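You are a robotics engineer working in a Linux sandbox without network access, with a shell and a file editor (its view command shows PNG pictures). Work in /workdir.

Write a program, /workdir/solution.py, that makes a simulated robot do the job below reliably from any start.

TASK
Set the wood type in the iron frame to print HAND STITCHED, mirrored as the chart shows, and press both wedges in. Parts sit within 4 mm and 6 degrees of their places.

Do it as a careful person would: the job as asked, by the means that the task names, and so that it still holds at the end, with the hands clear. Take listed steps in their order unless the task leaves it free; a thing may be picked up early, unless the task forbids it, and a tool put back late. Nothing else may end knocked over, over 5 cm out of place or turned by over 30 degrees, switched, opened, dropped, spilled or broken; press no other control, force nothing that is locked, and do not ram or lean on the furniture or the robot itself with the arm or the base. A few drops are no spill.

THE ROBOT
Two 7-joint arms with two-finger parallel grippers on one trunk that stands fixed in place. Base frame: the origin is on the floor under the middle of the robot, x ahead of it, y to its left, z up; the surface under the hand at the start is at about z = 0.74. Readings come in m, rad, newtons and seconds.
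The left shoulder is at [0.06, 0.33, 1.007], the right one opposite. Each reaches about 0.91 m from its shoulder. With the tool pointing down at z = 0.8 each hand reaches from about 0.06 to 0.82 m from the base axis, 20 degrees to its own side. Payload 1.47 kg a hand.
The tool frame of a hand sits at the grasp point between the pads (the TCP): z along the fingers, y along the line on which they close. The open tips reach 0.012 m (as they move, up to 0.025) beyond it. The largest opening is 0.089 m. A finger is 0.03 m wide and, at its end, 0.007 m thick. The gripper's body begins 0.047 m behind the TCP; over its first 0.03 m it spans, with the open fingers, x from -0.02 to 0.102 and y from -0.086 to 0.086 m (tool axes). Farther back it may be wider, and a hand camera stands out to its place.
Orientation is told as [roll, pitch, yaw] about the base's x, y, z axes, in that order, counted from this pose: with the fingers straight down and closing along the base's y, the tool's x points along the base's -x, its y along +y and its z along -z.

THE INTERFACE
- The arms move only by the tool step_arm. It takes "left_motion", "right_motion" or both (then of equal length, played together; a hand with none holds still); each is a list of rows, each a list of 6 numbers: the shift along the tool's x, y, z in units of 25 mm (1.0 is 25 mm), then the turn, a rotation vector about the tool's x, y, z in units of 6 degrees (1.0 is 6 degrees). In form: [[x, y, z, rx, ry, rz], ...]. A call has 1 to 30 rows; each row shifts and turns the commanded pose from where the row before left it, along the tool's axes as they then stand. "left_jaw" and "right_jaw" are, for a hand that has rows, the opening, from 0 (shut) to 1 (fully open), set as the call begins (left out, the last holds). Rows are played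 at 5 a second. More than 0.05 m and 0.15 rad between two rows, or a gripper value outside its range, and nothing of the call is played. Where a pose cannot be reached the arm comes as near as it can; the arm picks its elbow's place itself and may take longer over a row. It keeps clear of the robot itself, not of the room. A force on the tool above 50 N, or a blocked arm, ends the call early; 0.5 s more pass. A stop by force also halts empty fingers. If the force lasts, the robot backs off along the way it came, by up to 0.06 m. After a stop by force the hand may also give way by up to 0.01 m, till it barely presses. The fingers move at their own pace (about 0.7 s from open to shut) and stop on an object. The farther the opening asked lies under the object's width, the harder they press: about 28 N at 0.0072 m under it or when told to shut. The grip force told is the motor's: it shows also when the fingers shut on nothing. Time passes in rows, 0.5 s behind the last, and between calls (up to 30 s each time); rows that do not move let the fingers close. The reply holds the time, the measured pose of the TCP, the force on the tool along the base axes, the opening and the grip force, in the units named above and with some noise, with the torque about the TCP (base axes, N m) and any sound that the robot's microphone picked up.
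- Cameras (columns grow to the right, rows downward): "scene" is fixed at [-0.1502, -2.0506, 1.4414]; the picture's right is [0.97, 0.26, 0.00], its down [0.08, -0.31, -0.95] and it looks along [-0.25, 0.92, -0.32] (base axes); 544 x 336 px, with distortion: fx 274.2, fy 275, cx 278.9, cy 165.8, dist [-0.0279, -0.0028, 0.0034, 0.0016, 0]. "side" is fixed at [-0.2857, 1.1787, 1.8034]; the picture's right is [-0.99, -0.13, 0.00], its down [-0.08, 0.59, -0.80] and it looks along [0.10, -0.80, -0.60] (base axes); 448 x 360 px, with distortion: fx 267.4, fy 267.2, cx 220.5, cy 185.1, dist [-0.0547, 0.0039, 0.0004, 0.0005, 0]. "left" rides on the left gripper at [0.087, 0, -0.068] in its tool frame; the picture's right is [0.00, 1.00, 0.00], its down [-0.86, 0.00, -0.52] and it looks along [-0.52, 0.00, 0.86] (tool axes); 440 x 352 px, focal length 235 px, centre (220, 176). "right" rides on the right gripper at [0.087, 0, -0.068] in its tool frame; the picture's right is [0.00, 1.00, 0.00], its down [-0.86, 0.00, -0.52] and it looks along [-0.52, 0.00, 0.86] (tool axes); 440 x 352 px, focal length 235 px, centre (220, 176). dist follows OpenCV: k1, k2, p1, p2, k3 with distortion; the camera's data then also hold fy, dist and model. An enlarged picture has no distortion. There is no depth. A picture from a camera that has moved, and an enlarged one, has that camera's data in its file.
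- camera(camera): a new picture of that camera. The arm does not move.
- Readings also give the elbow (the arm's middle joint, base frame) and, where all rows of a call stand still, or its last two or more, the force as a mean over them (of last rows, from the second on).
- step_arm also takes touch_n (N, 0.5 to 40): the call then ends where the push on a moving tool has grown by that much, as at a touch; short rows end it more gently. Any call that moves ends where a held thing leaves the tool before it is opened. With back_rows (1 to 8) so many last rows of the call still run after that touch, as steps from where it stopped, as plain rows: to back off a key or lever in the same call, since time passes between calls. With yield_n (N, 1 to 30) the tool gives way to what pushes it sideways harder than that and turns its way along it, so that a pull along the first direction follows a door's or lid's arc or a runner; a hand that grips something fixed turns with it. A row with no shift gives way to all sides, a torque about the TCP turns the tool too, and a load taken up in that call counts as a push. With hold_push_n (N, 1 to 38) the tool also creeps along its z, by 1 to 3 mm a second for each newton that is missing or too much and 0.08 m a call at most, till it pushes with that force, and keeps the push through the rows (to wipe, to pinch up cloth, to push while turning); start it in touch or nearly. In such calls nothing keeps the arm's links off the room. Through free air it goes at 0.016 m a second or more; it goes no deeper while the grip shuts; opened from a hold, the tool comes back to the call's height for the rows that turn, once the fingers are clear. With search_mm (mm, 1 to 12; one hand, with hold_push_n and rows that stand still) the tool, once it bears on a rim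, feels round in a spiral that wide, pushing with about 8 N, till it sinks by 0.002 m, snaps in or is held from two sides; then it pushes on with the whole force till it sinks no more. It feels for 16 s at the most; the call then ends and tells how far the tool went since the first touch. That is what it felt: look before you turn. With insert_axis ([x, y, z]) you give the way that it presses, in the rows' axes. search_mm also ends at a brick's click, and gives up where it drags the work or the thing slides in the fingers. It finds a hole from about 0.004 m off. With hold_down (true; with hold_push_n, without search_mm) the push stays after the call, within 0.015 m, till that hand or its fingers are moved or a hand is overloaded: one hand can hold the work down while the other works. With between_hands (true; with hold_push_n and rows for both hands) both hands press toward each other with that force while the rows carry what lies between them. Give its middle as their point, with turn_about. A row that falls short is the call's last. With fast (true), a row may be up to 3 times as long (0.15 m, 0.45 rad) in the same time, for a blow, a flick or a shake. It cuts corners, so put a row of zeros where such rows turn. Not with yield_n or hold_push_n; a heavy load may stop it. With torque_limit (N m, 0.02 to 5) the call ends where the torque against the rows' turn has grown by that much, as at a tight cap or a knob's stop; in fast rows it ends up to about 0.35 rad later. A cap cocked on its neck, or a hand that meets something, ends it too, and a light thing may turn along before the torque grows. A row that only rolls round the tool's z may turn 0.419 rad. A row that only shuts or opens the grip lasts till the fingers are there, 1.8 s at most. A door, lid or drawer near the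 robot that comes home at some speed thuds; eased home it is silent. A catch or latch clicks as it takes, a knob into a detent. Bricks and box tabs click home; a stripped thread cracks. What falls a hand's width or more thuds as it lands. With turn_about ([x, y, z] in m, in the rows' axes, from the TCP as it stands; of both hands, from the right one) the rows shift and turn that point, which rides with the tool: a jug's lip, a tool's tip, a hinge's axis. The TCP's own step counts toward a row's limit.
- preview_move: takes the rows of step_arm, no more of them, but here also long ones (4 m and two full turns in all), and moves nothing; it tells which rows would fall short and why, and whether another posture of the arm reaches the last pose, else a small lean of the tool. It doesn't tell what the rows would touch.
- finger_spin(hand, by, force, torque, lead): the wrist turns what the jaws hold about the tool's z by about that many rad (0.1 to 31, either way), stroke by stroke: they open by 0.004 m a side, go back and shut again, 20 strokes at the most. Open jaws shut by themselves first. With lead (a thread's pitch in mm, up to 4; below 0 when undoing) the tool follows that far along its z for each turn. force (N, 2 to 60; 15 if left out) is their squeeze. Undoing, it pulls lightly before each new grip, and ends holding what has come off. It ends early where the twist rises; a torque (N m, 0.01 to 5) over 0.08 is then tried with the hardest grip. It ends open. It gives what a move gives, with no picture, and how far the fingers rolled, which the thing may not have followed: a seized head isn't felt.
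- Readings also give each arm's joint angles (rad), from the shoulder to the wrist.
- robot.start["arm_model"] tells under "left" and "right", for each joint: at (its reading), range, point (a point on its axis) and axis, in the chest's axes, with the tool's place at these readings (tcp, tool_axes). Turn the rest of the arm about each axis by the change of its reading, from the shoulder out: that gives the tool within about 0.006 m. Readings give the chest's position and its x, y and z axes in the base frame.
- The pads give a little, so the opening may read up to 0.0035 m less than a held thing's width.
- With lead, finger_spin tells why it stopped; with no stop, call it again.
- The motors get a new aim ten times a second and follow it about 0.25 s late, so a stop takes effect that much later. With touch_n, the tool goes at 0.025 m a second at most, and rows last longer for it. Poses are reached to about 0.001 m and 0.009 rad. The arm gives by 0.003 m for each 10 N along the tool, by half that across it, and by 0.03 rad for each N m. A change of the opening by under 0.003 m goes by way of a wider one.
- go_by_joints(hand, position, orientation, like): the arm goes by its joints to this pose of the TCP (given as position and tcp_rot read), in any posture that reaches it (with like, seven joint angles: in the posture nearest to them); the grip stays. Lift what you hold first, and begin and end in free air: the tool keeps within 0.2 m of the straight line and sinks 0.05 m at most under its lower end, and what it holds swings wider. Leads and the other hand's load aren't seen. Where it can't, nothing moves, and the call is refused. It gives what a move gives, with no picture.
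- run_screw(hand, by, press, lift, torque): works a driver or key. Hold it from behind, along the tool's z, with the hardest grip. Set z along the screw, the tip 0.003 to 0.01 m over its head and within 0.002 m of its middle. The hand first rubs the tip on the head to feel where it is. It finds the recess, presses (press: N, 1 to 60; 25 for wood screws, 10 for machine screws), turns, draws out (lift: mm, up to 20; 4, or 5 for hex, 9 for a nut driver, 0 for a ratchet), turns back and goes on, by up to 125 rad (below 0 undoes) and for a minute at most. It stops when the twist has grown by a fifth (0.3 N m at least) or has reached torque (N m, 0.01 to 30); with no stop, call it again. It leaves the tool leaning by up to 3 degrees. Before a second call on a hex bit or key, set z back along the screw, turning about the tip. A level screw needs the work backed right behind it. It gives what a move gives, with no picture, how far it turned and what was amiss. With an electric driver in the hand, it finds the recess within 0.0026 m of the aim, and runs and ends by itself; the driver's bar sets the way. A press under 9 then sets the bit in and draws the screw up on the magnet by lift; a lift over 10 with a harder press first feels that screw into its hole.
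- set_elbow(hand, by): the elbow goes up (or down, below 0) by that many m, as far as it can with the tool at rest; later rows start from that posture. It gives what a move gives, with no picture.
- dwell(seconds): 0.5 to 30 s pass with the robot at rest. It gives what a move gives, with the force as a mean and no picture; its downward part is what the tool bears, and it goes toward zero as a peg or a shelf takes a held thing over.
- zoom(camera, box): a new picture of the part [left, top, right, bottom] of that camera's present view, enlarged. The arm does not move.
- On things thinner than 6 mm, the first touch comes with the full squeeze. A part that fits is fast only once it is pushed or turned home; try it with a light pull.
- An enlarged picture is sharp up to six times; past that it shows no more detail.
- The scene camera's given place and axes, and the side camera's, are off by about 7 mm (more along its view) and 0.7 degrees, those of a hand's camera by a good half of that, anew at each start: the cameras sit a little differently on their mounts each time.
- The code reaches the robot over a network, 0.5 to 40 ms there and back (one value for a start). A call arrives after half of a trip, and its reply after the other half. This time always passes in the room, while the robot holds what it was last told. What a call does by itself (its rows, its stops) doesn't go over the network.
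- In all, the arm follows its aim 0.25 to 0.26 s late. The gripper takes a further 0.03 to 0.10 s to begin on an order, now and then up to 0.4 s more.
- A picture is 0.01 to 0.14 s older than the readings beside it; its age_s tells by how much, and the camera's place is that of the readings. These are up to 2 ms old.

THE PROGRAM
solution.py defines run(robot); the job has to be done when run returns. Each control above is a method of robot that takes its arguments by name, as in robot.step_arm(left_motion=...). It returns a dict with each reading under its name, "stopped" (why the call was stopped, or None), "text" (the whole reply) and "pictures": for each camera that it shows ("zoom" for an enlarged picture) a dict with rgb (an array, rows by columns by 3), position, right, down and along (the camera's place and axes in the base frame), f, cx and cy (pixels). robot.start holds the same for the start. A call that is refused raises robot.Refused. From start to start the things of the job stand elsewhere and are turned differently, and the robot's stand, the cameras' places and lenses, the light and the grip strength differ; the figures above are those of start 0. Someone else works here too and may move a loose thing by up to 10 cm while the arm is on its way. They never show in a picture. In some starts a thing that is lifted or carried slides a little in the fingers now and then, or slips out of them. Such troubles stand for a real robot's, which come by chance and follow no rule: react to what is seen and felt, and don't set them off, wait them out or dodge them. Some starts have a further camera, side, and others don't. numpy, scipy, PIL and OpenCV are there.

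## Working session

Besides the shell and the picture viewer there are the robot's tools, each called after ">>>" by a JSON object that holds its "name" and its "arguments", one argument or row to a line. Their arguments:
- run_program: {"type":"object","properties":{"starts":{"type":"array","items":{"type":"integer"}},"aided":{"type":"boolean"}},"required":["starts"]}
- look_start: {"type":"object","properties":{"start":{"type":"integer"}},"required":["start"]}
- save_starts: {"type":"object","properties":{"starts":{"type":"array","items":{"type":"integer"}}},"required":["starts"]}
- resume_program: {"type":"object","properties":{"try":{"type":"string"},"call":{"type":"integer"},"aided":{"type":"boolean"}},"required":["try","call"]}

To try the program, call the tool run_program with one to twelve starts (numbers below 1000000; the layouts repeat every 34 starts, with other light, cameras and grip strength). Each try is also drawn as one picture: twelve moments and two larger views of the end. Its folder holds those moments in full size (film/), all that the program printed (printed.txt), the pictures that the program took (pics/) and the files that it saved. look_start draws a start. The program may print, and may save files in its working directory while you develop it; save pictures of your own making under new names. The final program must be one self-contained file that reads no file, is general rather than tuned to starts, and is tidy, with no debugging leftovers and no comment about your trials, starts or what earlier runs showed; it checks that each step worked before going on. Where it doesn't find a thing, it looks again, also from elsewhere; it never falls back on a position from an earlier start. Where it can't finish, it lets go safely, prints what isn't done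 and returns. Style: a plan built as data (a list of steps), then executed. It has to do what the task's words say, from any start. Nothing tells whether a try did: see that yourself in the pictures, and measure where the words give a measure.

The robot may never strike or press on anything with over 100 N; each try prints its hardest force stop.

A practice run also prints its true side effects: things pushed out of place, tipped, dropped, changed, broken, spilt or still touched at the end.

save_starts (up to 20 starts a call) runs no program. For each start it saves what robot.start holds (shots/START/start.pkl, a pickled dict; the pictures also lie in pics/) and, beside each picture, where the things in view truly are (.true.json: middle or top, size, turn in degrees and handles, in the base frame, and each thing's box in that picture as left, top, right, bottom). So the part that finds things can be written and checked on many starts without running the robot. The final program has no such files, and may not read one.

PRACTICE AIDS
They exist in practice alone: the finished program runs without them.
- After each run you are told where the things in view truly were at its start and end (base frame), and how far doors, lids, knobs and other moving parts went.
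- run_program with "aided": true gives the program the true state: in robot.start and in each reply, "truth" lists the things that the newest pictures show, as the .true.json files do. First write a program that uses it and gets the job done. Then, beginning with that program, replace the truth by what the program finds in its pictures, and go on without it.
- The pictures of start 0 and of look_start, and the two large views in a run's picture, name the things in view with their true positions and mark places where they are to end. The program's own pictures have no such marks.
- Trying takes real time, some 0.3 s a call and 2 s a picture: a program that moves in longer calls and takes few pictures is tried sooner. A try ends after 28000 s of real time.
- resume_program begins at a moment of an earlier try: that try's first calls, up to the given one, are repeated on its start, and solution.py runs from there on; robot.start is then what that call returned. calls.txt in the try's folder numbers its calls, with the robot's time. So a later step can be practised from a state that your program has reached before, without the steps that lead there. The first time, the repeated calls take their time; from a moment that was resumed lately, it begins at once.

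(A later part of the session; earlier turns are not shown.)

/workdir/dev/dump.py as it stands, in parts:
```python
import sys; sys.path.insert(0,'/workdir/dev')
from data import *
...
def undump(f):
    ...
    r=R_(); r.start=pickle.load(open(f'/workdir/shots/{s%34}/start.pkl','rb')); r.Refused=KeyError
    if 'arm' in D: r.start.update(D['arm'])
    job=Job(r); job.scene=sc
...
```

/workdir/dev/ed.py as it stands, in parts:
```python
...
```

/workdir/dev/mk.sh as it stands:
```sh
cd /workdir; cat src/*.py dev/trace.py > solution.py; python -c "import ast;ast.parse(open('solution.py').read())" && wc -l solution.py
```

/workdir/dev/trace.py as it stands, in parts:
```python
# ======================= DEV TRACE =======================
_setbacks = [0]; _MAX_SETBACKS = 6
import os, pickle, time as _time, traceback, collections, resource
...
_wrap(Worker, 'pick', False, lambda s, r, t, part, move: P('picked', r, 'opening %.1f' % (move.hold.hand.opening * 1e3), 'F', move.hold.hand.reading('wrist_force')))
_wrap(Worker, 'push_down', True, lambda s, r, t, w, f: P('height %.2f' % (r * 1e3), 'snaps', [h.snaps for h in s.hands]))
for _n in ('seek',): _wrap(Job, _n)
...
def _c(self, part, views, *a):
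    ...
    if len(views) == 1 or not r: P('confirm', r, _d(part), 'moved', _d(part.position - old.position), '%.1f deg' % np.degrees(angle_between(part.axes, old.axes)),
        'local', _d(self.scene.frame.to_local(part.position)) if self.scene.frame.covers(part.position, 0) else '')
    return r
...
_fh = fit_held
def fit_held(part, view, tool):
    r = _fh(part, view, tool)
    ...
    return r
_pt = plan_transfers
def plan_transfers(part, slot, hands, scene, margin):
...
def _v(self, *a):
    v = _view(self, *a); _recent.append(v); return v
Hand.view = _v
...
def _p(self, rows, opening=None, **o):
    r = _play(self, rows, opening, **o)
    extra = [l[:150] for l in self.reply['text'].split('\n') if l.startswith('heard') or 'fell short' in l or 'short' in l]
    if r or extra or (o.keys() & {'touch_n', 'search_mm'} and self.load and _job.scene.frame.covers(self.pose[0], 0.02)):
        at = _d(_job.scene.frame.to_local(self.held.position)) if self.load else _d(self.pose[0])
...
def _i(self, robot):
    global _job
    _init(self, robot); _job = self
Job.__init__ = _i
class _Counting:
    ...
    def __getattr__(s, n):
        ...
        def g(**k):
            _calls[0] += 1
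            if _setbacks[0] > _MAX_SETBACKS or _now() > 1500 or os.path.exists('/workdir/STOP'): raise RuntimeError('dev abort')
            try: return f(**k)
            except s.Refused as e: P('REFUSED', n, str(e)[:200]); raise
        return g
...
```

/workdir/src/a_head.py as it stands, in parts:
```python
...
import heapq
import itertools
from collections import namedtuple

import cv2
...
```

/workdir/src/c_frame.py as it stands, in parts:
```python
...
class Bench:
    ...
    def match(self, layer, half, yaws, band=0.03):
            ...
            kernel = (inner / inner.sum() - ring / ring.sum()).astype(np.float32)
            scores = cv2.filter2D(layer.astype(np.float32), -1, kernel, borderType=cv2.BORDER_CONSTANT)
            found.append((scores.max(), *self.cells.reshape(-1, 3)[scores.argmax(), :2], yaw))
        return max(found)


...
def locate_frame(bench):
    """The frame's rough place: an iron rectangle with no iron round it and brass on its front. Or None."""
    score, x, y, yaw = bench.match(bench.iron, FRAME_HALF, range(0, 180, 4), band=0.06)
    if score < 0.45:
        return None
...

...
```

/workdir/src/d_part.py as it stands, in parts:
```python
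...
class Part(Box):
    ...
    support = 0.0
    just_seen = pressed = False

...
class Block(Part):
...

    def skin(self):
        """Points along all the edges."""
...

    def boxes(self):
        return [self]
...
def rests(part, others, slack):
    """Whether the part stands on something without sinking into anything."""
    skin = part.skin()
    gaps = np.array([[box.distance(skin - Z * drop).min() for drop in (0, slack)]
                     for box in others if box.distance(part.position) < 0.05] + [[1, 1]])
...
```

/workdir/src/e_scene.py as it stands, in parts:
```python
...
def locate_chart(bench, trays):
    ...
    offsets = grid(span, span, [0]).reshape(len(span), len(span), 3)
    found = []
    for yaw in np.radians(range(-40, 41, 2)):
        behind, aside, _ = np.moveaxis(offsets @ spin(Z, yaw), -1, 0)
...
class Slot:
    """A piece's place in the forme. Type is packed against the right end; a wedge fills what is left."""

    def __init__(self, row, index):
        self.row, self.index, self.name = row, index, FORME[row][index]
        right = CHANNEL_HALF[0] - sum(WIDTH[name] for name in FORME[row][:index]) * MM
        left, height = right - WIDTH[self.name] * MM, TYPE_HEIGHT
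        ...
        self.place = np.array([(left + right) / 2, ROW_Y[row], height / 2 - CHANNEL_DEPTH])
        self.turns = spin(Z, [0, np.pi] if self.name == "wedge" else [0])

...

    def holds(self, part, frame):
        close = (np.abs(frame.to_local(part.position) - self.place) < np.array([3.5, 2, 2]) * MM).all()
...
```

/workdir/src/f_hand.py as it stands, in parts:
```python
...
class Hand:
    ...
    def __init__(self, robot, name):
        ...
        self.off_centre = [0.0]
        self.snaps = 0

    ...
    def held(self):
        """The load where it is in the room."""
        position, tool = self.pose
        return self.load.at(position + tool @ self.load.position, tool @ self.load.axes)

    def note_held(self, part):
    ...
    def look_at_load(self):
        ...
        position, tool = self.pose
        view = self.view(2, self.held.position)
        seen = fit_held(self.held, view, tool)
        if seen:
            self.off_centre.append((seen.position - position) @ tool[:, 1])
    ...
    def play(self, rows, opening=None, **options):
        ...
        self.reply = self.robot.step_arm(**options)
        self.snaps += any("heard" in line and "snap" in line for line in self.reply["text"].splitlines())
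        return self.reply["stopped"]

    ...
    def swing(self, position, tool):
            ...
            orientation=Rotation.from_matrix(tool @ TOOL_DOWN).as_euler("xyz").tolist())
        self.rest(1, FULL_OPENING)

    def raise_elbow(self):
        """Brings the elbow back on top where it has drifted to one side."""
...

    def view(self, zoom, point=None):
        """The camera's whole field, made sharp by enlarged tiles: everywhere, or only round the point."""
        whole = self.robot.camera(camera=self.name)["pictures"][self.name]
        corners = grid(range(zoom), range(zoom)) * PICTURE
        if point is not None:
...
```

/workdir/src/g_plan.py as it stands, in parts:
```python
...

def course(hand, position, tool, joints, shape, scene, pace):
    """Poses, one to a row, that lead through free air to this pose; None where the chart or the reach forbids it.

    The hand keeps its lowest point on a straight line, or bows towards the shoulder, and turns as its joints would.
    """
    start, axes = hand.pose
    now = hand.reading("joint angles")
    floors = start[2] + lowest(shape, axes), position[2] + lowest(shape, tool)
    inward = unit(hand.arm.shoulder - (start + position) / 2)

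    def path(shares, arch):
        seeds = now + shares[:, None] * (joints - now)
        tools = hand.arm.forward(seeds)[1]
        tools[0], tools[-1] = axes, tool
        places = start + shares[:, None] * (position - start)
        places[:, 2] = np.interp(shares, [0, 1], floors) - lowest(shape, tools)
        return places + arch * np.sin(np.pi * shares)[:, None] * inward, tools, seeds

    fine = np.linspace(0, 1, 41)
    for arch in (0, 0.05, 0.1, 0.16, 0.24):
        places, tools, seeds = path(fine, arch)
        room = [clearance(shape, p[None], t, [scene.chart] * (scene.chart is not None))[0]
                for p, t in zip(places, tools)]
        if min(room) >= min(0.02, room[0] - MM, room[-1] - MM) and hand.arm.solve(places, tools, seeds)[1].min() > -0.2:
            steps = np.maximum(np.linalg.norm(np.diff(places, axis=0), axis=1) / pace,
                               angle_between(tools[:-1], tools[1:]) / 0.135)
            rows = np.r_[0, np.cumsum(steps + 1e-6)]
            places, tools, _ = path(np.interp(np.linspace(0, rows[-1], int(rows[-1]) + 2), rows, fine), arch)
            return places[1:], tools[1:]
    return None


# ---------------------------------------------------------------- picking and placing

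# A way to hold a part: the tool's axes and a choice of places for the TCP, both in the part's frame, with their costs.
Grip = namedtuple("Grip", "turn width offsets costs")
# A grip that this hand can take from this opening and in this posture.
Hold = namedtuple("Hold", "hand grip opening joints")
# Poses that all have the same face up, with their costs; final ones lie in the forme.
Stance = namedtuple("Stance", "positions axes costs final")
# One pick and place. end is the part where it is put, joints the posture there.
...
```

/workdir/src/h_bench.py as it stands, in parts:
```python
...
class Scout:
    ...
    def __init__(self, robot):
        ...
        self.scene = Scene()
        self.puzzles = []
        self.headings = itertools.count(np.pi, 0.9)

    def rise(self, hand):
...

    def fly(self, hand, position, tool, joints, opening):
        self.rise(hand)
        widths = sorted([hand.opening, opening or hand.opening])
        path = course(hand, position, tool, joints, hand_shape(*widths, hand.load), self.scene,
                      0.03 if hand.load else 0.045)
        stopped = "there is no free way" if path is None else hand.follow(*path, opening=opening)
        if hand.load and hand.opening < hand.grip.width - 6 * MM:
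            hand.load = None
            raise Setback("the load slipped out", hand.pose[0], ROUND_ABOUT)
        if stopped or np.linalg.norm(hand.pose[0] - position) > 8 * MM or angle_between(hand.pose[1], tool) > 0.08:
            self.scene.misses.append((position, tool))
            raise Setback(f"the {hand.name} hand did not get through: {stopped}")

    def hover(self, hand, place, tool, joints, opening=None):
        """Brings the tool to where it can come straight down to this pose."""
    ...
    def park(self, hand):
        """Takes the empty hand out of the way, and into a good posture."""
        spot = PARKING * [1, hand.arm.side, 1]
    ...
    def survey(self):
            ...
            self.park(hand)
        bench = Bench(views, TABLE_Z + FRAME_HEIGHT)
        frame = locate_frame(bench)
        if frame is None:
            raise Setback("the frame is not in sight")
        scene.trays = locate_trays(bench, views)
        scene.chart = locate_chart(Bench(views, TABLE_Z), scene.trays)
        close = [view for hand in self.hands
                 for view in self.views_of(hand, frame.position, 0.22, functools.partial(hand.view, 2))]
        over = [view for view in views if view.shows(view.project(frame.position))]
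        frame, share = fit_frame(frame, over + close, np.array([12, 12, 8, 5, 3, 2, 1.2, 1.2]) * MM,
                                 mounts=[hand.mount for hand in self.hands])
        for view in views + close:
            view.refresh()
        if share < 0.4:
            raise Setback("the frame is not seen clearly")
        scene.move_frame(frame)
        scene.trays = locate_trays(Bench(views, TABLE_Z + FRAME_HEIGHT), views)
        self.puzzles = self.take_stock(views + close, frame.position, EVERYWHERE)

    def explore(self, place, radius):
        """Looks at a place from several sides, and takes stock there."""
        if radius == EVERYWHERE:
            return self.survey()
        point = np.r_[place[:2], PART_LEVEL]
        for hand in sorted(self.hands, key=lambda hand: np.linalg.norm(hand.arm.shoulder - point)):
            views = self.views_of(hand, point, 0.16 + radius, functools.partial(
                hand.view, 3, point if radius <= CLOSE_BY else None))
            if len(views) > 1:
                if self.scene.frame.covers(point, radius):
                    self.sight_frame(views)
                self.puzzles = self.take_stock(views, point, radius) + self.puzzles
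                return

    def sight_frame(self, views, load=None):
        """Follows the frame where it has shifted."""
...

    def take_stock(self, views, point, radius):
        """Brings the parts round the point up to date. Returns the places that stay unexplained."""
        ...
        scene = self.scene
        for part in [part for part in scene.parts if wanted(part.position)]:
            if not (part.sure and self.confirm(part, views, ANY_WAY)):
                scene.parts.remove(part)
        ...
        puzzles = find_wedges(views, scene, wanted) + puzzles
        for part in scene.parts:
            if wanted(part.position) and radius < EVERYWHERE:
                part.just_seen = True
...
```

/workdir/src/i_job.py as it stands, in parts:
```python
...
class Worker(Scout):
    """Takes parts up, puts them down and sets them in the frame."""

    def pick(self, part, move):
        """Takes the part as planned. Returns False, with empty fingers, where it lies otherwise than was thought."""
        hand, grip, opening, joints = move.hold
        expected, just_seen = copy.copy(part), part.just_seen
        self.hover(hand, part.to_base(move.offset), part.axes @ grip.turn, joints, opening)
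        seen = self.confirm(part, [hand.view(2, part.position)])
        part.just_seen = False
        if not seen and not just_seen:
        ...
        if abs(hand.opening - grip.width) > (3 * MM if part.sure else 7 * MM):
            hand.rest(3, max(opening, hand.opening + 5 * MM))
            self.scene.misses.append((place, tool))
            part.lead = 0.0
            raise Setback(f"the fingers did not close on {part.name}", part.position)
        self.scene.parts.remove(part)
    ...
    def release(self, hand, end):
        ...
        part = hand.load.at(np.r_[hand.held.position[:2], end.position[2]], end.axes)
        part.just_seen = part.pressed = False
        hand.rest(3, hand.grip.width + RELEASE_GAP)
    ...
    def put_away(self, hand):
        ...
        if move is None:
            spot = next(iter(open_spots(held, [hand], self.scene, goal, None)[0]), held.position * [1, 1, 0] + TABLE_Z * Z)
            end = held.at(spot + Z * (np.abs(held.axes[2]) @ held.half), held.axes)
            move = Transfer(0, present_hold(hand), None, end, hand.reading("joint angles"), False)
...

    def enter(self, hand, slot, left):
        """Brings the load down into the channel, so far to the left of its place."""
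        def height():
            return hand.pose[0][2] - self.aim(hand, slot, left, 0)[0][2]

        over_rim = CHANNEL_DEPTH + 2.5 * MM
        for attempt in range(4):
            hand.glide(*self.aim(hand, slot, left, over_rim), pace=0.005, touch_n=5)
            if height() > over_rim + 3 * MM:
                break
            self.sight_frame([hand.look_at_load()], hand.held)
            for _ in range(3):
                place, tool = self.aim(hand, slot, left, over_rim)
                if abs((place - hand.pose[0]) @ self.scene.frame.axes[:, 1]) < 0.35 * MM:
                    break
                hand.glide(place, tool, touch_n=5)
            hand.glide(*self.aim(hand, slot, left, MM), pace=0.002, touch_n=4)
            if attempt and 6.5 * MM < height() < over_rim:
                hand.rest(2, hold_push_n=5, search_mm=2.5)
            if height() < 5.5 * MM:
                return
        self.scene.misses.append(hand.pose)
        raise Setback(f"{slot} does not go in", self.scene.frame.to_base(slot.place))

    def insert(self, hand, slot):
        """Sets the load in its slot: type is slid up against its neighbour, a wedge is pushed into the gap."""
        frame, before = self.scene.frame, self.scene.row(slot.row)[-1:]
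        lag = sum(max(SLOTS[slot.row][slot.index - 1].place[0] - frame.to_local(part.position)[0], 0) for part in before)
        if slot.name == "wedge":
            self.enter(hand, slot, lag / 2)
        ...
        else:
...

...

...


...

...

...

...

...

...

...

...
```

View /workdir/v/a.png

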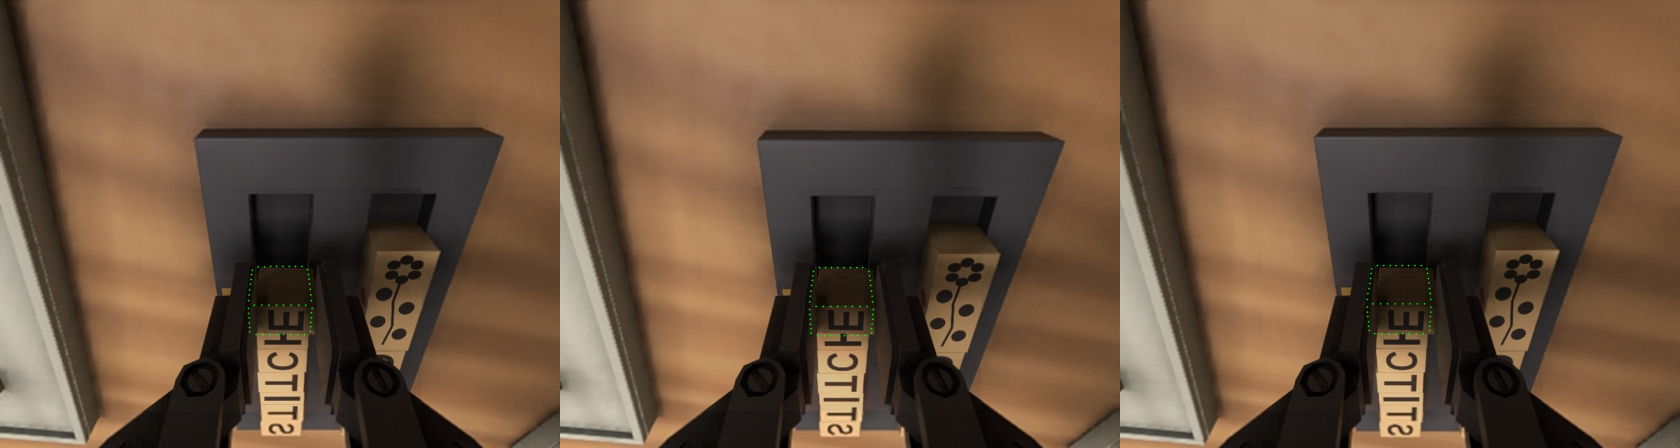

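```bash
cd /workdir && cat > /tmp/e.py <<'E'
import sys; sys.path.insert(0,'/workdir/dev')
from ed import *
# frame search
sub('src/c_frame.py','''            scores = cv2.filter2D(layer.astype(np.float32), -1, kernel, borderType=cv2.BORDER_CONSTANT)
''','''            scores = cv2.filter2D(layer.astype(np.float32), -1, kernel, borderType=cv2.BORDER_REPLICATE) * in_reach
''')
sub('src/c_frame.py','''        found = []
        for yaw in np.radians(yaws):''','''        in_reach = np.hypot(self.cells[..., 0], self.cells[..., 1]) < 0.82
        found = []
        for yaw in np.radians(yaws):''')
sub('src/c_frame.py','band=0.06)','band=0.02)')
# interior points
between('src/d_part.py','    def skin(self):','    def boxes(self):','''    def points(self):
        """Points along all the edges and through the inside."""
        run = np.linspace(-1, 1, 13)[:, None, None]
        edges = (BOX_EDGES[:, 1] + BOX_EDGES[:, 2] + run * BOX_EDGES[:, 0]).reshape(-1, 3)
        return self.to_base(np.r_[edges, grid(np.linspace(-0.7, 0.7, 5), [-0.5, 0.5], [-0.5, 0.5])] * self.half)

''')
sub('src/d_part.py','''    skin = part.skin()
    gaps = np.array([[box.distance(skin - Z * drop)''','''    points = part.points()
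    gaps = np.array([[box.distance(points - Z * drop)''')
sub('src/d_part.py','just_seen = pressed = False','just_seen = False')
sub('src/e_gwedge.py','def skin(self)','def points(self)')
sub('src/e_scene.py','part.skin()','part.points()')
sub('src/e_scene.py','''Type is packed against the right end; a wedge fills what is left."""''','''Type is packed against the right end; a wedge stands at the left end."""''')
between('src/e_scene.py','        right = CHANNEL_HALF[0] - sum','        self.turns =','''        x = CHANNEL_HALF[0] - (sum(WIDTH[name] for name in FORME[row][:index]) + WIDTH[self.name] / 2) * MM
        height = TYPE_HEIGHT
        if self.name == "wedge":
            x, height = WEDGE_HALF[0] + 0.4 * MM - CHANNEL_HALF[0], 2 * WEDGE_HALF[2]
        self.place = np.array([x, ROW_Y[row], height / 2 - CHANNEL_DEPTH])
''')
# hand
between('src/f_hand.py','    def raise_elbow','    def view(self','')
sub('src/f_hand.py','''        self.rest(1, FULL_OPENING)''','''        self.rest(1, None if self.load else FULL_OPENING)''')
sub('src/f_hand.py','        self.snaps = 0','        self.heard_snap = False')
sub('src/f_hand.py','''        self.snaps += any("heard" in line and "snap" in line for line in self.reply["text"].splitlines())
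''','''        for line in self.reply["text"].splitlines():
            for sound in re.findall("snap|pop", line) if "heard" in line else []:
                self.heard_snap = sound == "snap"
''')
sub('src/a_head.py','import itertools\nfrom collections import namedtuple','import itertools\nimport re\nfrom collections import Counter, namedtuple')
sub('src/f_hand.py','''        position, tool = self.pose
        view = self.view(2, self.held.position)
''','''        view = self.view(2, self.held.position)
        position, tool = self.pose
''')
sub('src/f_hand.py','''        whole = self.robot.camera(camera=self.name)["pictures"][self.name]
''','''        self.reply = {**self.reply, **self.robot.camera(camera=self.name)}
        whole = self.reply["pictures"][self.name]
''')
# course
between('src/g_plan.py','def course(','# ---------------------------------------------------------------- picking','''def course(hand, position, tool, joints, shape, scene, pace):
    """Poses, one to a row, that lead through free air to this pose; None where the chart is in the way.

    The hand keeps its lowest point on a straight line, or bows towards the shoulder, and turns as its joints would.
    """
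    start, axes = hand.pose
    now, actual = hand.arm.solve(start[None], axes[None])[0][0], hand.reading("joint angles")
    roll = actual[6] + actual[4] * np.cos(actual[5])
    now[6] = roll + wrap(now[6] - roll)
    errors = turn_between(hand.arm.forward(np.array([now, joints]))[1], np.array([axes, tool]))
    floors = start[2] + lowest(shape, axes), position[2] + lowest(shape, tool)
    inward = unit(hand.arm.shoulder - (start + position) / 2)

    def path(shares, arch):
        turned = np.interp(shares, [arch, 1 - arch], [0, 1])[:, None]
        seeds = now + turned * (joints - now)
        tools = turn_by((1 - turned) * errors[0] + turned * errors[1]) @ hand.arm.forward(seeds)[1]
        places = start + shares[:, None] * (position - start)
        places[:, 2] = np.interp(shares, [0, 1], floors) - lowest(shape, tools)
        return places + arch * np.sin(np.pi * shares)[:, None] * inward, tools, seeds

    fine = np.linspace(0, 1, 41)
    ways = []
    for arch in (0, 0.05, 0.1, 0.16, 0.24):
        places, tools, seeds = path(fine, arch)
        room = [clearance(shape, p[None], t, [scene.chart] * (scene.chart is not None))[0]
                for p, t in zip(places, tools)]
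        if min(room) >= min(0.02, room[0] - MM, room[-1] - MM):
            ways.append((hand.arm.solve(places, tools, seeds)[1].min() < -0.2, arch, places, tools))
            if not ways[-1][0]:
                break
    if not ways:
        return None
    _, arch, places, tools = min(ways)
    steps = np.maximum(np.linalg.norm(np.diff(places, axis=0), axis=1) / pace,
                       angle_between(tools[:-1], tools[1:]) / 0.13)
    rows = np.r_[0, np.cumsum(steps + 1e-6)]
    places, tools, _ = path(np.interp(np.linspace(0, rows[-1], int(rows[-1]) + 2), rows, fine), arch)
    return places[1:], tools[1:]


''')
between('src/h_bench.py','    def fly(','        if hand.load and hand.opening','''    def fly(self, hand, position, tool, joints, opening):
        def way():
            widths = sorted([hand.opening, opening or hand.opening])
            return course(hand, position, tool, joints, hand_shape(*widths, hand.load), self.scene,
                          0.03 if hand.load else 0.045)

        self.rise(hand)
        twisted = abs(hand.reading("joint angles")[2]) > 0.8 and not hand.load
        path = None if twisted else way()
        if path is None:
            self.park(hand)
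            path = way()
        stopped = "there is no free way" if path is None else hand.follow(*path, opening=opening)
''')
sub('src/h_bench.py','"""Takes the empty hand out of the way','"""Takes the hand out of the way')
between('src/h_bench.py','        bench = Bench(views, TABLE_Z + FRAME_HEIGHT)\n        frame = locate','    def explore(','''        bench = Bench(views, TABLE_Z + FRAME_HEIGHT)
        frame = locate_frame(bench) or scene.frame
        if frame is None:
            raise Setback("the frame is not in sight")
        scene.trays = locate_trays(bench, views)
        scene.chart = locate_chart(Bench(views, TABLE_Z), scene.trays)
        close = [view for hand in self.hands
                 for view in self.views_of(hand, frame.position, 0.22, functools.partial(hand.view, 2))]
        over = [view for view in views if view.shows(view.project(frame.position))]
        if scene.frame:
            self.sight_frame(over + close, guess=frame)
        else:
            self.calibrate(frame, over + close)
            for view in views + close:
                view.refresh()
            scene.trays = locate_trays(Bench(views, TABLE_Z + FRAME_HEIGHT), views)
        self.puzzles = self.take_stock(views + close, frame.position, EVERYWHERE)[:8]
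        self.counted = len(scene.parts)

    def calibrate(self, guess, views):
        """Finds the frame's place and the errors of both cameras together."""
        mounts = [hand.mount for hand in self.hands]
        frame, share = fit_frame(guess, views, np.array([12, 12, 8, 5, 3, 2, 1.2, 1.2]) * MM, mounts=mounts)
        if share < 0.4:
            for mount in mounts:
                mount[:] = 0
            raise Setback("the frame is not seen clearly")
        self.scene.frame = frame

''')
sub('src/h_bench.py','''        self.puzzles = []
''','''        self.puzzles = []
        self.counted = 0
''')
between('src/h_bench.py','    def sight_frame(','    def take_stock(','''    def look_again(self, place, least):
        """Explores a place, and wider round it for as long as a part is missing."""
        for radius in (CLOSE_BY, ROUND_ABOUT, EVERYWHERE):
            if radius >= least:
                self.explore(place, radius)
                if len(self.scene.parts) >= self.counted:
                    return

    def sight_frame(self, views, load=None, guess=None):
        """Follows the frame where it has shifted."""
        far = [10, 8, 5, 3, 2, 1.2, 1.2]
        for start, reaches in ((self.scene.frame, far[3:]), (guess or self.scene.frame, far)):
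            scene = copy.deepcopy(self.scene)
            scene.move_frame(start)
            others = [box for part in scene.parts + [load] * bool(load) for box in part.boxes()]
            frame, share = fit_frame(start, views, np.array(reaches) * MM, others)
            if share > 0.5:
                return self.scene.move_frame(frame)
        raise Setback("the frame is not where it was", self.scene.frame.position, EVERYWHERE)

    def confirm(self, part, views):
        """Whether the views show the part at about its place; if so it takes over what they show."""
        def trial(reaches, spread, doubt):
            guess = fit_part(copy.copy(part), views, np.array(reaches) * MM, others, spread)
            return guess.read(views, others, trust=min(part.lead, 25)).credit - doubt, guess

        others, far = self.scene.boxes(but=part), [3, 2, 1.2, 0.8]
        trials = [(far[2:], SLIDING, 0), (far, SLIDING, 0.02)] + [(far, ANY_WAY, 0.08)] * (len(views) > 1)
        _, seen = max(itertools.starmap(trial, trials), key=lambda found: found[0])
        packed = any(slot.holds(seen, self.scene.frame) for row in SLOTS.values() for slot in row)
        if seen.credit < (0.35 if packed else CREDIBLE):
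            return False
        vars(part).update(vars(seen.level()))
        return True

''')
sub('src/h_bench.py','self.confirm(part, views, ANY_WAY)','self.confirm(part, views)')
sub('src/h_bench.py','''                self.puzzles = self.take_stock(views, point, radius) + self.puzzles
                return''','''                self.take_stock(views, point, radius)
                self.counted = max(self.counted, len(self.scene.parts))
                return''')
# job
sub('src/i_job.py','''    """Takes parts up, puts them down and sets them in the frame."""

''','''    """Takes parts up, puts them down and sets them in the frame."""

    def __init__(self, robot):
        super().__init__(robot)
        self.settings = Counter()
        self.snapped, self.pressed = set(), set()

''')
sub('src/i_job.py','part.just_seen = part.pressed = False','part.just_seen = False')
between('src/i_job.py','    def enter(','    def transfer(','''    def enter(self, hand, slot, left):
        """Brings the load straight down into the channel, so far to the left of its place."""
        def height():
            return hand.pose[0][2] - self.aim(hand, slot, left, 0)[0][2]

        def go(up, **options):
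            return hand.glide(*self.aim(hand, slot, left, up), **options)

        over_rim = CHANNEL_DEPTH + 2.5 * MM
        for attempt in range(5):
            if height() > over_rim + 5 * MM:
                go(TYPE_HEIGHT + 5 * MM, touch_n=6)
            go(over_rim, pace=0.004, touch_n=5)
            self.sight_frame([hand.look_at_load()], hand.held)
            if height() > over_rim + 5 * MM:
                left += MM
                continue
            for _ in range(3):
                miss = self.scene.frame.to_local(hand.held.position)[1] - slot.place[1]
                if abs(miss) > 0.35 * MM:
                    go(over_rim, touch_n=5)
            go(MM, pace=0.002, touch_n=4)
            if attempt and height() > 6.5 * MM:
                hand.rest(2, hold_push_n=5, search_mm=2.5)
            if height() < 5.5 * MM:
                return
        self.scene.misses.append(hand.pose)
        raise Setback(f"{slot} does not go in", self.scene.frame.to_base(slot.place))

    def insert(self, hand, slot):
        """Sets the load in its slot: type is slid up against its neighbour, a wedge is pushed into the gap."""
        self.settings[slot] += 1
        self.snapped.discard(slot)
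        self.pressed.discard(slot)
        hand.heard_snap = False
        if slot.name == "wedge":
            self.enter(hand, slot, 0)
            hand.glide(*self.aim(hand, slot, 0, -4 * MM), pace=MM, touch_n=9)
        else:
            lags = [before.place[0] - self.scene.frame.to_local(part.position)[0]
                    for before, part in zip(SLOTS[slot.row], self.scene.row(slot.row))]
            self.enter(hand, slot, max([0] + lags[-1:]) + 3 * MM)
            hand.glide(*self.aim(hand, slot, -0.3 * MM, MM), pace=MM, touch_n=3)
        axes = self.aim(hand, slot, 0, 0)[1] @ hand.load.axes
        self.release(hand, hand.load.at(self.scene.frame.to_base(slot.place), axes))
        if hand.heard_snap:
            self.snapped.add(slot)

''')
sub('src/i_job.py','''    def push_down(self, wedge, force):
        """Presses on the wedge's knob with the shut fingertips. Returns how far above its seat it then stands."""
''','''    def push_down(self, slot, force):
        """Presses on the wedge's knob with the shut fingertips, and notes whether it has gone home."""
        wedge = self.scene.row(slot.row)[slot.index]
''')
between('src/i_job.py','        self.hover(hand, place, tool, joints, 2 * MM)','# ---------------------------------------------------------------- the job','''        self.hover(hand, place, tool, joints, 2 * MM)
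        hand.heard_snap = slot in self.snapped
        hand.glide(place + 0.012 * Z, tool, opening=0.0, touch_n=6)
        hand.glide(place - (3 * MM + force * 0.4 * MM) * Z, tool, pace=0.0015, touch_n=force)
        looks_home = hand.pose[0][2] - place[2] < 2 * MM and self.settings[slot] > 2
        self.rise(hand)
        if hand.heard_snap or looks_home:
            self.pressed.add(slot)


''')
between('src/i_job.py','    def press(self, slot):','    def tidy_up(','''    def press(self, slot):
        """Presses the row's wedge home; one that does not snap in is taken out to be set afresh."""
        if not self.fill(slot):
            return False
        for force in (12, 25):
            if slot not in self.pressed:
                self.push_down(slot, force)
        if slot in self.pressed:
            return True
        self.move_aside(self.scene.row(slot.row)[-1:])
        return False

    def check(self):
        """Looks at the forme from all sides; what is amiss is put right before the next look."""
        rows = SLOTS.values()
        if not (all(self.fill(row[-2]) for row in rows) and all(self.press(row[-1]) for row in rows)):
            return False
        self.explore(self.scene.frame.position, 0.1)
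        return not self.scene.strays() and all(len(self.scene.row(row)) == len(SLOTS[row]) for row in SLOTS)

''')
sub('src/i_job.py','self.explore(*self.doubts.pop())','self.look_again(*self.doubts.pop())')
sub('src/i_job.py','functools.partial(Job.press, slot=slot), 6)','functools.partial(Job.press, slot=slot), 12)')
sub('src/i_job.py','''        if not self.puzzles:
            return self.survey()
        place, *rest = self.puzzles
        self.explore(place, CLOSE_BY)
        self.puzzles = rest
''','''        if self.puzzles:
            self.explore(self.puzzles.pop(0), CLOSE_BY)
        else:
            self.survey()
''')
sub('src/i_job.py','''            spot = next(iter(open_spots(held, [hand], self.scene, goal, None)[0]), held.position * [1, 1, 0] + TABLE_Z * Z)
''','''            spots, _ = open_spots(held, [hand], self.scene, goal, None)
            spot = spots[0] if len(spots) else np.r_[held.position[:2], TABLE_Z]
''')
E
python /tmp/e.py && cat > /tmp/a.py <<'E'
import sys; sys.path.insert(0,'/workdir/dev')
from dump import *
for s in STARTS:
    views,_=load(L,s,cal=False); views=[v for v in views if v.kind=='survey']
    b=Bench(views,TABLE_Z+FRAME_HEIGHT); f=locate_frame(b)
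    l=b.iron.copy(); l[np.linalg.norm(b.cells[...,:2]-f.position[:2],axis=-1)<.13]=0
    t=[t for t in things(s) if 'frame' in t['name']][0]
    print(s,'%.2f %.2f'%(b.match(b.iron,FRAME_HALF,range(0,180,4),band=.02)[0],b.match(l,FRAME_HALF,range(0,180,4),band=.02)[0]),(f.position[:2]-t['centre'][:2])*1e3,np.degrees(wrap(f.values[2]-np.radians(t['yaw']))).round(1),len(locate_trays(b,views)))
E
python /tmp/a.py
```

```text
1 0.82 0.37 [0. 5.] -2.0 2
3 0.81 0.44 [1.  1.5] -1.0 2
9 0.80 0.39 [ 1. -1.] 0.0 2
10 0.72 0.36 [-0.5 -2. ] 1.0 2
11 0.72 0.41 [5.  7.5] -2.0 2
12 0.82 0.43 [ 0.5 -4.5] -1.0 2
18 0.73 0.43 [ 3.5 -1.5] 0.0 2
23 0.81 0.38 [-1.  1.] -2.0 2
27 0.71 0.39 [-6.5 -1. ] -1.0 2
28 0.83 0.41 [1.5 0.5] 0.0 2
32 0.78 0.39 [3.5 3. ] 1.0 2
33 0.72 0.44 [-0.5 -1. ] 1.0 2
```

```bash
cd /workdir && cat > /tmp/e.py <<'E'
import sys; sys.path.insert(0,'/workdir/dev')
from ed import *
sub('src/c_frame.py','if score < 0.45:','if score < 0.5:')
between('src/h_bench.py','        far = [10, 8, 5, 3, 2, 1.2, 1.2]','    def confirm(','''        far = np.array([10, 8, 5, 3, 2, 1.2, 1.2]) * MM
        fits = []
        for start, reaches in ((self.scene.frame, far[3:]), (guess or self.scene.frame, far)):
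            scene = copy.deepcopy(self.scene)
            scene.move_frame(start)
            others = [box for part in scene.parts + [load] * bool(load) for box in part.boxes()]
            fits.append(fit_frame(start, views, reaches, others))
            if fits[-1][1] > 0.85:
                break
        frame, share = max(fits, key=lambda fit: fit[1])
        if share < 0.45:
            raise Setback("the frame is not where it was", self.scene.frame.position, EVERYWHERE)
        self.scene.move_frame(frame)

''')
sub('src/i_job.py','''            hand.rest(3, max(opening, hand.opening + 5 * MM))
            self.scene.misses.append((place, tool))
            part.lead = 0.0
            raise Setback(f"the fingers did not close on {part.name}", part.position)''','''            reason = f"the fingers stopped {hand.opening / MM:.0f} mm apart, which does not fit {part.name}"
            hand.rest(3, max(opening, hand.opening + 5 * MM))
            self.scene.misses.append((place, tool))
            part.lead = 0.0
            raise Setback(reason, part.position)''')
# trace
sub('dev/trace.py',"lambda s, r, t, w, f: P('height %.2f' % (r * 1e3), 'snaps', [h.snaps for h in s.hands]))","lambda s, r, t, w, f: P('pressed', w in s.pressed, 'snapped', w in s.snapped))")
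sub('dev/trace.py',"""if self.scene.frame.covers(part.position, 0) else '')""","""if self.scene.frame.covers(part.position, 0) else '', _err(part))""")
between('dev/trace.py',"def fit_held(part","_pt = plan","""def _true(p):
    key = {'sprig': 'sprig block', 'wedge': 'brass wedge'}.get(p.name, 'letter %s block' % p.name.lower())
    c = [t for t in _truth.get('now', []) if t['name'] == key]
    return min(c, key=lambda t: np.linalg.norm(p.position - t['centre']), default=None)
def _err(p):
    t = _true(p)
    return '' if t is None else 'ERR %s tilt %.0f/%.0f' % (_d(p.position - t['centre']), np.degrees(np.arccos(np.clip(p.axes[2, 2], -1, 1))), t['tilt'])
def _vd(v): return dict(png=cv2.imencode('.jpg', v.rgb, [1, 98])[1], f=v.f, centre=v.centre, told=v.told, mount=v.mount.copy(), opening=v.opening, wood=v.wood)
def fit_held(part, view, tool):
    r = _fh(part, view, tool)
    P('held', r and 'sh %s turn %.0f cr %.2f' % (_d((r.position - part.position) @ tool), np.degrees(turn_between(part.axes, r.axes) @ tool)[1], r.credit), _err(r or part))
    if _truth:
        with open('held.pkl', 'ab') as f: pickle.dump(dict(view=_vd(view), part=_box(part), tool=tool, fit=_box(r), truth=_true(part), t=_now(), frame=_job.scene.frame.values, all=_truth['now']), f)
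    return r
""")
sub('dev/trace.py',"""    v = _view(self, *a); _recent.append(v); return v""","""    p0 = self.pose; v = _view(self, *a); _recent.append(v); p1 = self.pose
    print('%.1f view' % _now(), self.name, _d(p1[0] - p0[0]), '%.1f' % (1e3 * angle_between(p0[1], p1[1])), file=_track, flush=True)
    return v
_track = open('track.txt', 'w')
_swing = Hand.swing
def _sw(self, position, tool):
    self._cmd = position.copy(), tool.copy(); _swing(self, position, tool)
Hand.swing = _sw""")
sub('dev/trace.py',"""    extra = [l[:150]""","""    c, A = getattr(self, '_cmd', self.pose)
    for row in np.asarray(rows): c, A = c + A @ row[:3] * ROW_SHIFT, A @ turn_by(row[3:] * ROW_TURN)
    print('%.1f play' % _now(), self.name, len(rows), 'load' if self.load else 'free', 'STOP' if r else 'ok', _d(self.pose[0] - c), _d(turn_between(A, self.pose[1])), list(o), self.reading('joint angles'), file=_track, flush=True)
    self._cmd = self.pose if r else (c, A)
    extra = [l[:150]""")
sub('dev/trace.py',"""            try: return f(**k)
""","""            try:
                r = f(**k)
                if n == 'camera' and 'truth' in r: _truth['now'] = r['truth']
                return r
""")
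sub('dev/trace.py',"_MAX_SETBACKS = 6","_MAX_SETBACKS = 8")
sub('dev/trace.py',"_now() > 1500","_now() > 1700")
sub('dev/trace.py',"""(o.keys() & {'touch_n', 'search_mm'} and self.load and _job.scene.frame.covers(self.pose[0], 0.02)):""","""(o.keys() & {'touch_n', 'search_mm'} and (self.load or self.opening < 0.003) and _job.scene.frame.covers(self.pose[0], 0.02)):""")
sub('dev/trace.py',"""    _init(self, robot); _job = self""","""    _init(self, robot); _job = self
    pickle.dump({k: robot.start[k] for k in ('arm_model', 'chest position')}, open('arm.pkl', 'wb'))""")
sub('dev/dump.py',"    if 'arm' in D: r.start.update(D['arm'])","    if os.path.exists(os.path.dirname(f)+'/arm.pkl'): r.start.update(pickle.load(open(os.path.dirname(f)+'/arm.pkl','rb')))")
E
python /tmp/e.py && sh dev/mk.sh && cat > /tmp/a.py <<'E'
import sys; sys.path.insert(0,'/workdir/dev')
from dump import *
import time
job,sc,views=undump('runs/014_start0/d0*_setback.pkl')
h=job.hands[1]; print(h.pose[0],h.reading('joint angles'))
for pos,tool in sc.misses[:2]:
    j=h.arm.solve(pos[None],tool[None])[0][0]
    p=course(h,pos,tool,j,hand_shape(.03,.03,h.load),sc,.045); print(len(p[0]),angle_between(np.r_[[h.pose[1]],p[1][:-1]],p[1]).max(),np.linalg.norm(np.diff(np.r_[[h.pose[0]],p[0]],axis=0),axis=1).max())
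job,sc,views=undump('runs/014_start7/d1*_stock.pkl')
import glob
for f in sorted(glob.glob('runs/014_start7/d*_stock.pkl'))[6:10]:
    job,sc,views=undump(f); t=time.time()
    job.sight_frame(views)
    print(f,len(views),[(p.name,job.confirm(p,views),round(p.credit,2)) for p in sc.on_frame()],[len(sc.row(r)) for r in FORME],time.time()-t)
E
python /tmp/a.py 2>&1 | sed 's/np.float64//g; s/np.float32//g'
```

```text
2296 solution.py
[0.38 0.02 0.85] [-1.17 -0.45  1.95  2.17  0.56  0.88  2.01]
4 0.014673100423129047 0.03876281317542336
1 0.007238707629053972 0.001638157845489317
runs/014_start7/d07_stock.pkl 4 [('H', True, (0.8)), ('A', True, (0.69)), ('N', True, (0.71)), ('D', True, (0.88)), ('sprig', True, (1.09)), ('S', True, (0.73)), ('T', True, (0.76)), ('I', True, (0.85)), ('T', True, (0.75)), ('C', True, (0.68)), ('H', True, (0.91)), ('E', True, (0.79)), ('D', True, (1.04)), ('wedge', True, (0.67))] [6, 8] 2.7284493446350098
runs/014_start7/d08_stock.pkl 24 [('H', True, (0.96)), ('A', True, (0.94)), ('N', True, (0.97)), ('D', True, (0.9)), ('sprig', True, (1.03)), ('S', True, (0.65)), ('T', True, (0.67)), ('I', True, (0.7)), ('T', True, (0.66)), ('C', True, (0.84)), ('H', True, (0.94)), ('E', True, (0.84)), ('D', True, (1.01)), ('wedge', True, (0.59)), ('H', True, (0.69)), ('sprig', True, (0.63))] [6, 8] 14.407303810119629
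runs/014_start7/d09_stock.pkl 4 [('H', True, (0.99)), ('A', True, (1.07)), ('N', True, (1.11)), ('D', True, (1.04)), ('sprig', True, (0.99)), ('S', True, (1.1)), ('T', True, (1.13)), ('I', True, (1.1)), ('T', True, (1.11)), ('C', True, (1.08)), ('H', True, (1.09)), ('E', True, (0.93)), ('D', True, (0.86)), ('wedge', True, (0.56))] [6, 8] 2.9673709869384766
runs/014_start7/d10_stock.pkl 4 [('H', True, (0.99)), ('A', True, (1.01)), ('N', True, (1.03)), ('D', True, (1.07)), ('sprig', True, (1.03)), ('S', True, (0.93)), ('T', True, (0.99)), ('I', True, (0.91)), ('T', True, (0.97)), ('C', True, (0.76)), ('H', True, (1.08)), ('E', True, (0.81)), ('D', True, (1.04)), ('wedge', True, (0.6)), ('wedge', True, (0.63)), ('E', True, (0.55))] [6, 9] 3.530238151550293
```

```bash
cd /workdir && cat > /tmp/a.py <<'E'
import sys; sys.path.insert(0,'/workdir/dev')
from dump import *
import time
for f in ('d08','d10'):
  for wipe in (0,1):
    job,sc,views=undump(f'runs/014_start7/{f}_stock.pkl'); t=time.time()
    good=[p for r in FORME for p in sc.row(r)]
    for p in sc.on_frame():
        if wipe or p not in good: sc.parts.remove(p)
    z=job.take_stock(views,sc.frame.position,0.1)
    print(f,wipe,len(z),[len(sc.row(r)) for r in FORME],''.join(p.name[0] for p in sc.on_frame()),[(D(p),sc.frame.to_local(p.position)*1e3) for p in sc.strays()],'%.1f'%(time.time()-t))
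E
python /tmp/a.py 2>&1 | sed 's/np.float64//g; s/np.float32//g'
```

```text
d08 0 35 [6, 8] HANDsSTITCHEDw [] 30.8
d08 1 35 [1, 1] DHNHSCsDAw [('<D +z t0 [580.9  81.9 759.2] cr0.96 ld35>', array([-51.11, -24.25,   2.23])), ('<H +z t0 [581.   45.2 758.7] cr0.85 ld40>', array([-14.41, -24.09,   1.69])), ('<N +z t0 [628.9   4.3 759.1] cr0.79 ld39>', array([26.42, 23.74,  2.13])), ('<C +z t0 [581.   24.9 759.1] cr0.79 ld39>', array([  5.88, -24.15,   2.09])), ('<sprig +z t0 [628.9  62.1 759.2] cr0.92 ld338>', array([-31.32,  23.76,   2.17])), ('<D +z t0 [629.3  23.6 759.2] cr0.99 ld33>', array([ 7.19, 24.13,  2.17])), ('<A -z t0 [581.6  62.4 759.1] cr0.51 ld1>', array([-31.59, -23.5 ,   2.14])), ('<wedge +z t0 [629.  100.2 764.8] cr0.63 ld0>', array([-69.49,  23.87,   7.82]))] 46.1
d10 0 26 [6, 6] HANDsSTITCHwDw [('<D +z t0 [581.5  80.7 758.9] cr0.61 ld34>', array([-49.76, -23.86,   1.93])), ('<wedge +z t0 [581.5 100.4 764.4] cr0.64 ld0>', array([-69.45, -23.85,   7.42]))] 10.3
d10 1 35 [3, 2] HSDNTHsTACww [('<H +z t0 [581.   45.5 759. ] cr0.91 ld37>', array([-14.55, -24.33,   2.03])), ('<D +z t0 [581.5  80.8 758.9] cr0.61 ld34>', array([-49.83, -23.86,   1.91])), ('<T +z t3 [580.9   7.1 759.1] cr0.73 ld52>', array([ 23.93, -24.4 ,   2.12])), ('<sprig +z t0 [628.8  62.  759.3] cr0.84 ld347>', array([-31.04,  23.5 ,   2.29])), ('<C +z t0 [581.2  26.6 759. ] cr0.64 ld21>', array([  4.4 , -24.15,   1.98])), ('<wedge +z t0 [629.1 100.5 764.4] cr0.64 ld0>', array([-69.52,  23.78,   7.45])), ('<wedge +z t0 [581.5 100.4 764.4] cr0.64 ld0>', array([-69.46, -23.88,   7.42]))] 12.8
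```

```bash
cd /workdir && cat > /tmp/e.py <<'E'
import sys; sys.path.insert(0,'/workdir/dev')
from ed import *
between('src/h_bench.py','''        for part in [part for part in scene.parts if wanted(part.position)]:''','''        for part in scene.parts:
            if wanted(part.position) and radius''','''        lost = [part for part in scene.parts if wanted(part.position) and not (part.sure and self.confirm(part, views))]
        scene.parts = [part for part in scene.parts if part not in lost]
        for slot in (slot for row in SLOTS.values() for slot in row[:-1]):
            block = slot.block(scene.frame)
            if (wanted(block.position) and rests(block, scene.boxes(), 4 * MM) and self.confirm(block, views)
                    and block.sure and slot.holds(block, scene.frame) and rests(block, scene.boxes(), 2 * MM)):
                scene.parts.append(block)
        puzzles = find_blocks(views, scene, wanted)
        puzzles = find_wedges(views, scene, wanted) + puzzles
        for part in lost:
            if part.sure and rests(part, scene.boxes(), 2 * MM) and (is_buried(part, scene) or self.confirm(part, views)):
                scene.parts.append(part)
''')
sub('src/e_scene.py','''    def holds(self, part, frame):''','''    def block(self, frame):
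        """A block, yet unread, that stands in this place."""
        return Block(frame.to_base(self.place), frame.axes, size_of(self.name) / 2)

    def holds(self, part, frame):''')
E
python /tmp/e.py; python /tmp/a.py 2>&1 | sed 's/np.float64//g; s/np.float32//g'
```

```text
d08 0 35 [6, 8] HANDsSTITCHEDw [] 24.1
d08 1 35 [6, 8] HANDsSTITCHDEw [] 28.8
d10 0 25 [6, 9] HANDsSTITCHwEDw [] 10.0
d10 1 33 [6, 9] HANDsSTITCHEDww [] 11.9
```

```bash
cd /workdir && sh dev/mk.sh && rm -f STOP
```

```text
2307 solution.py
```

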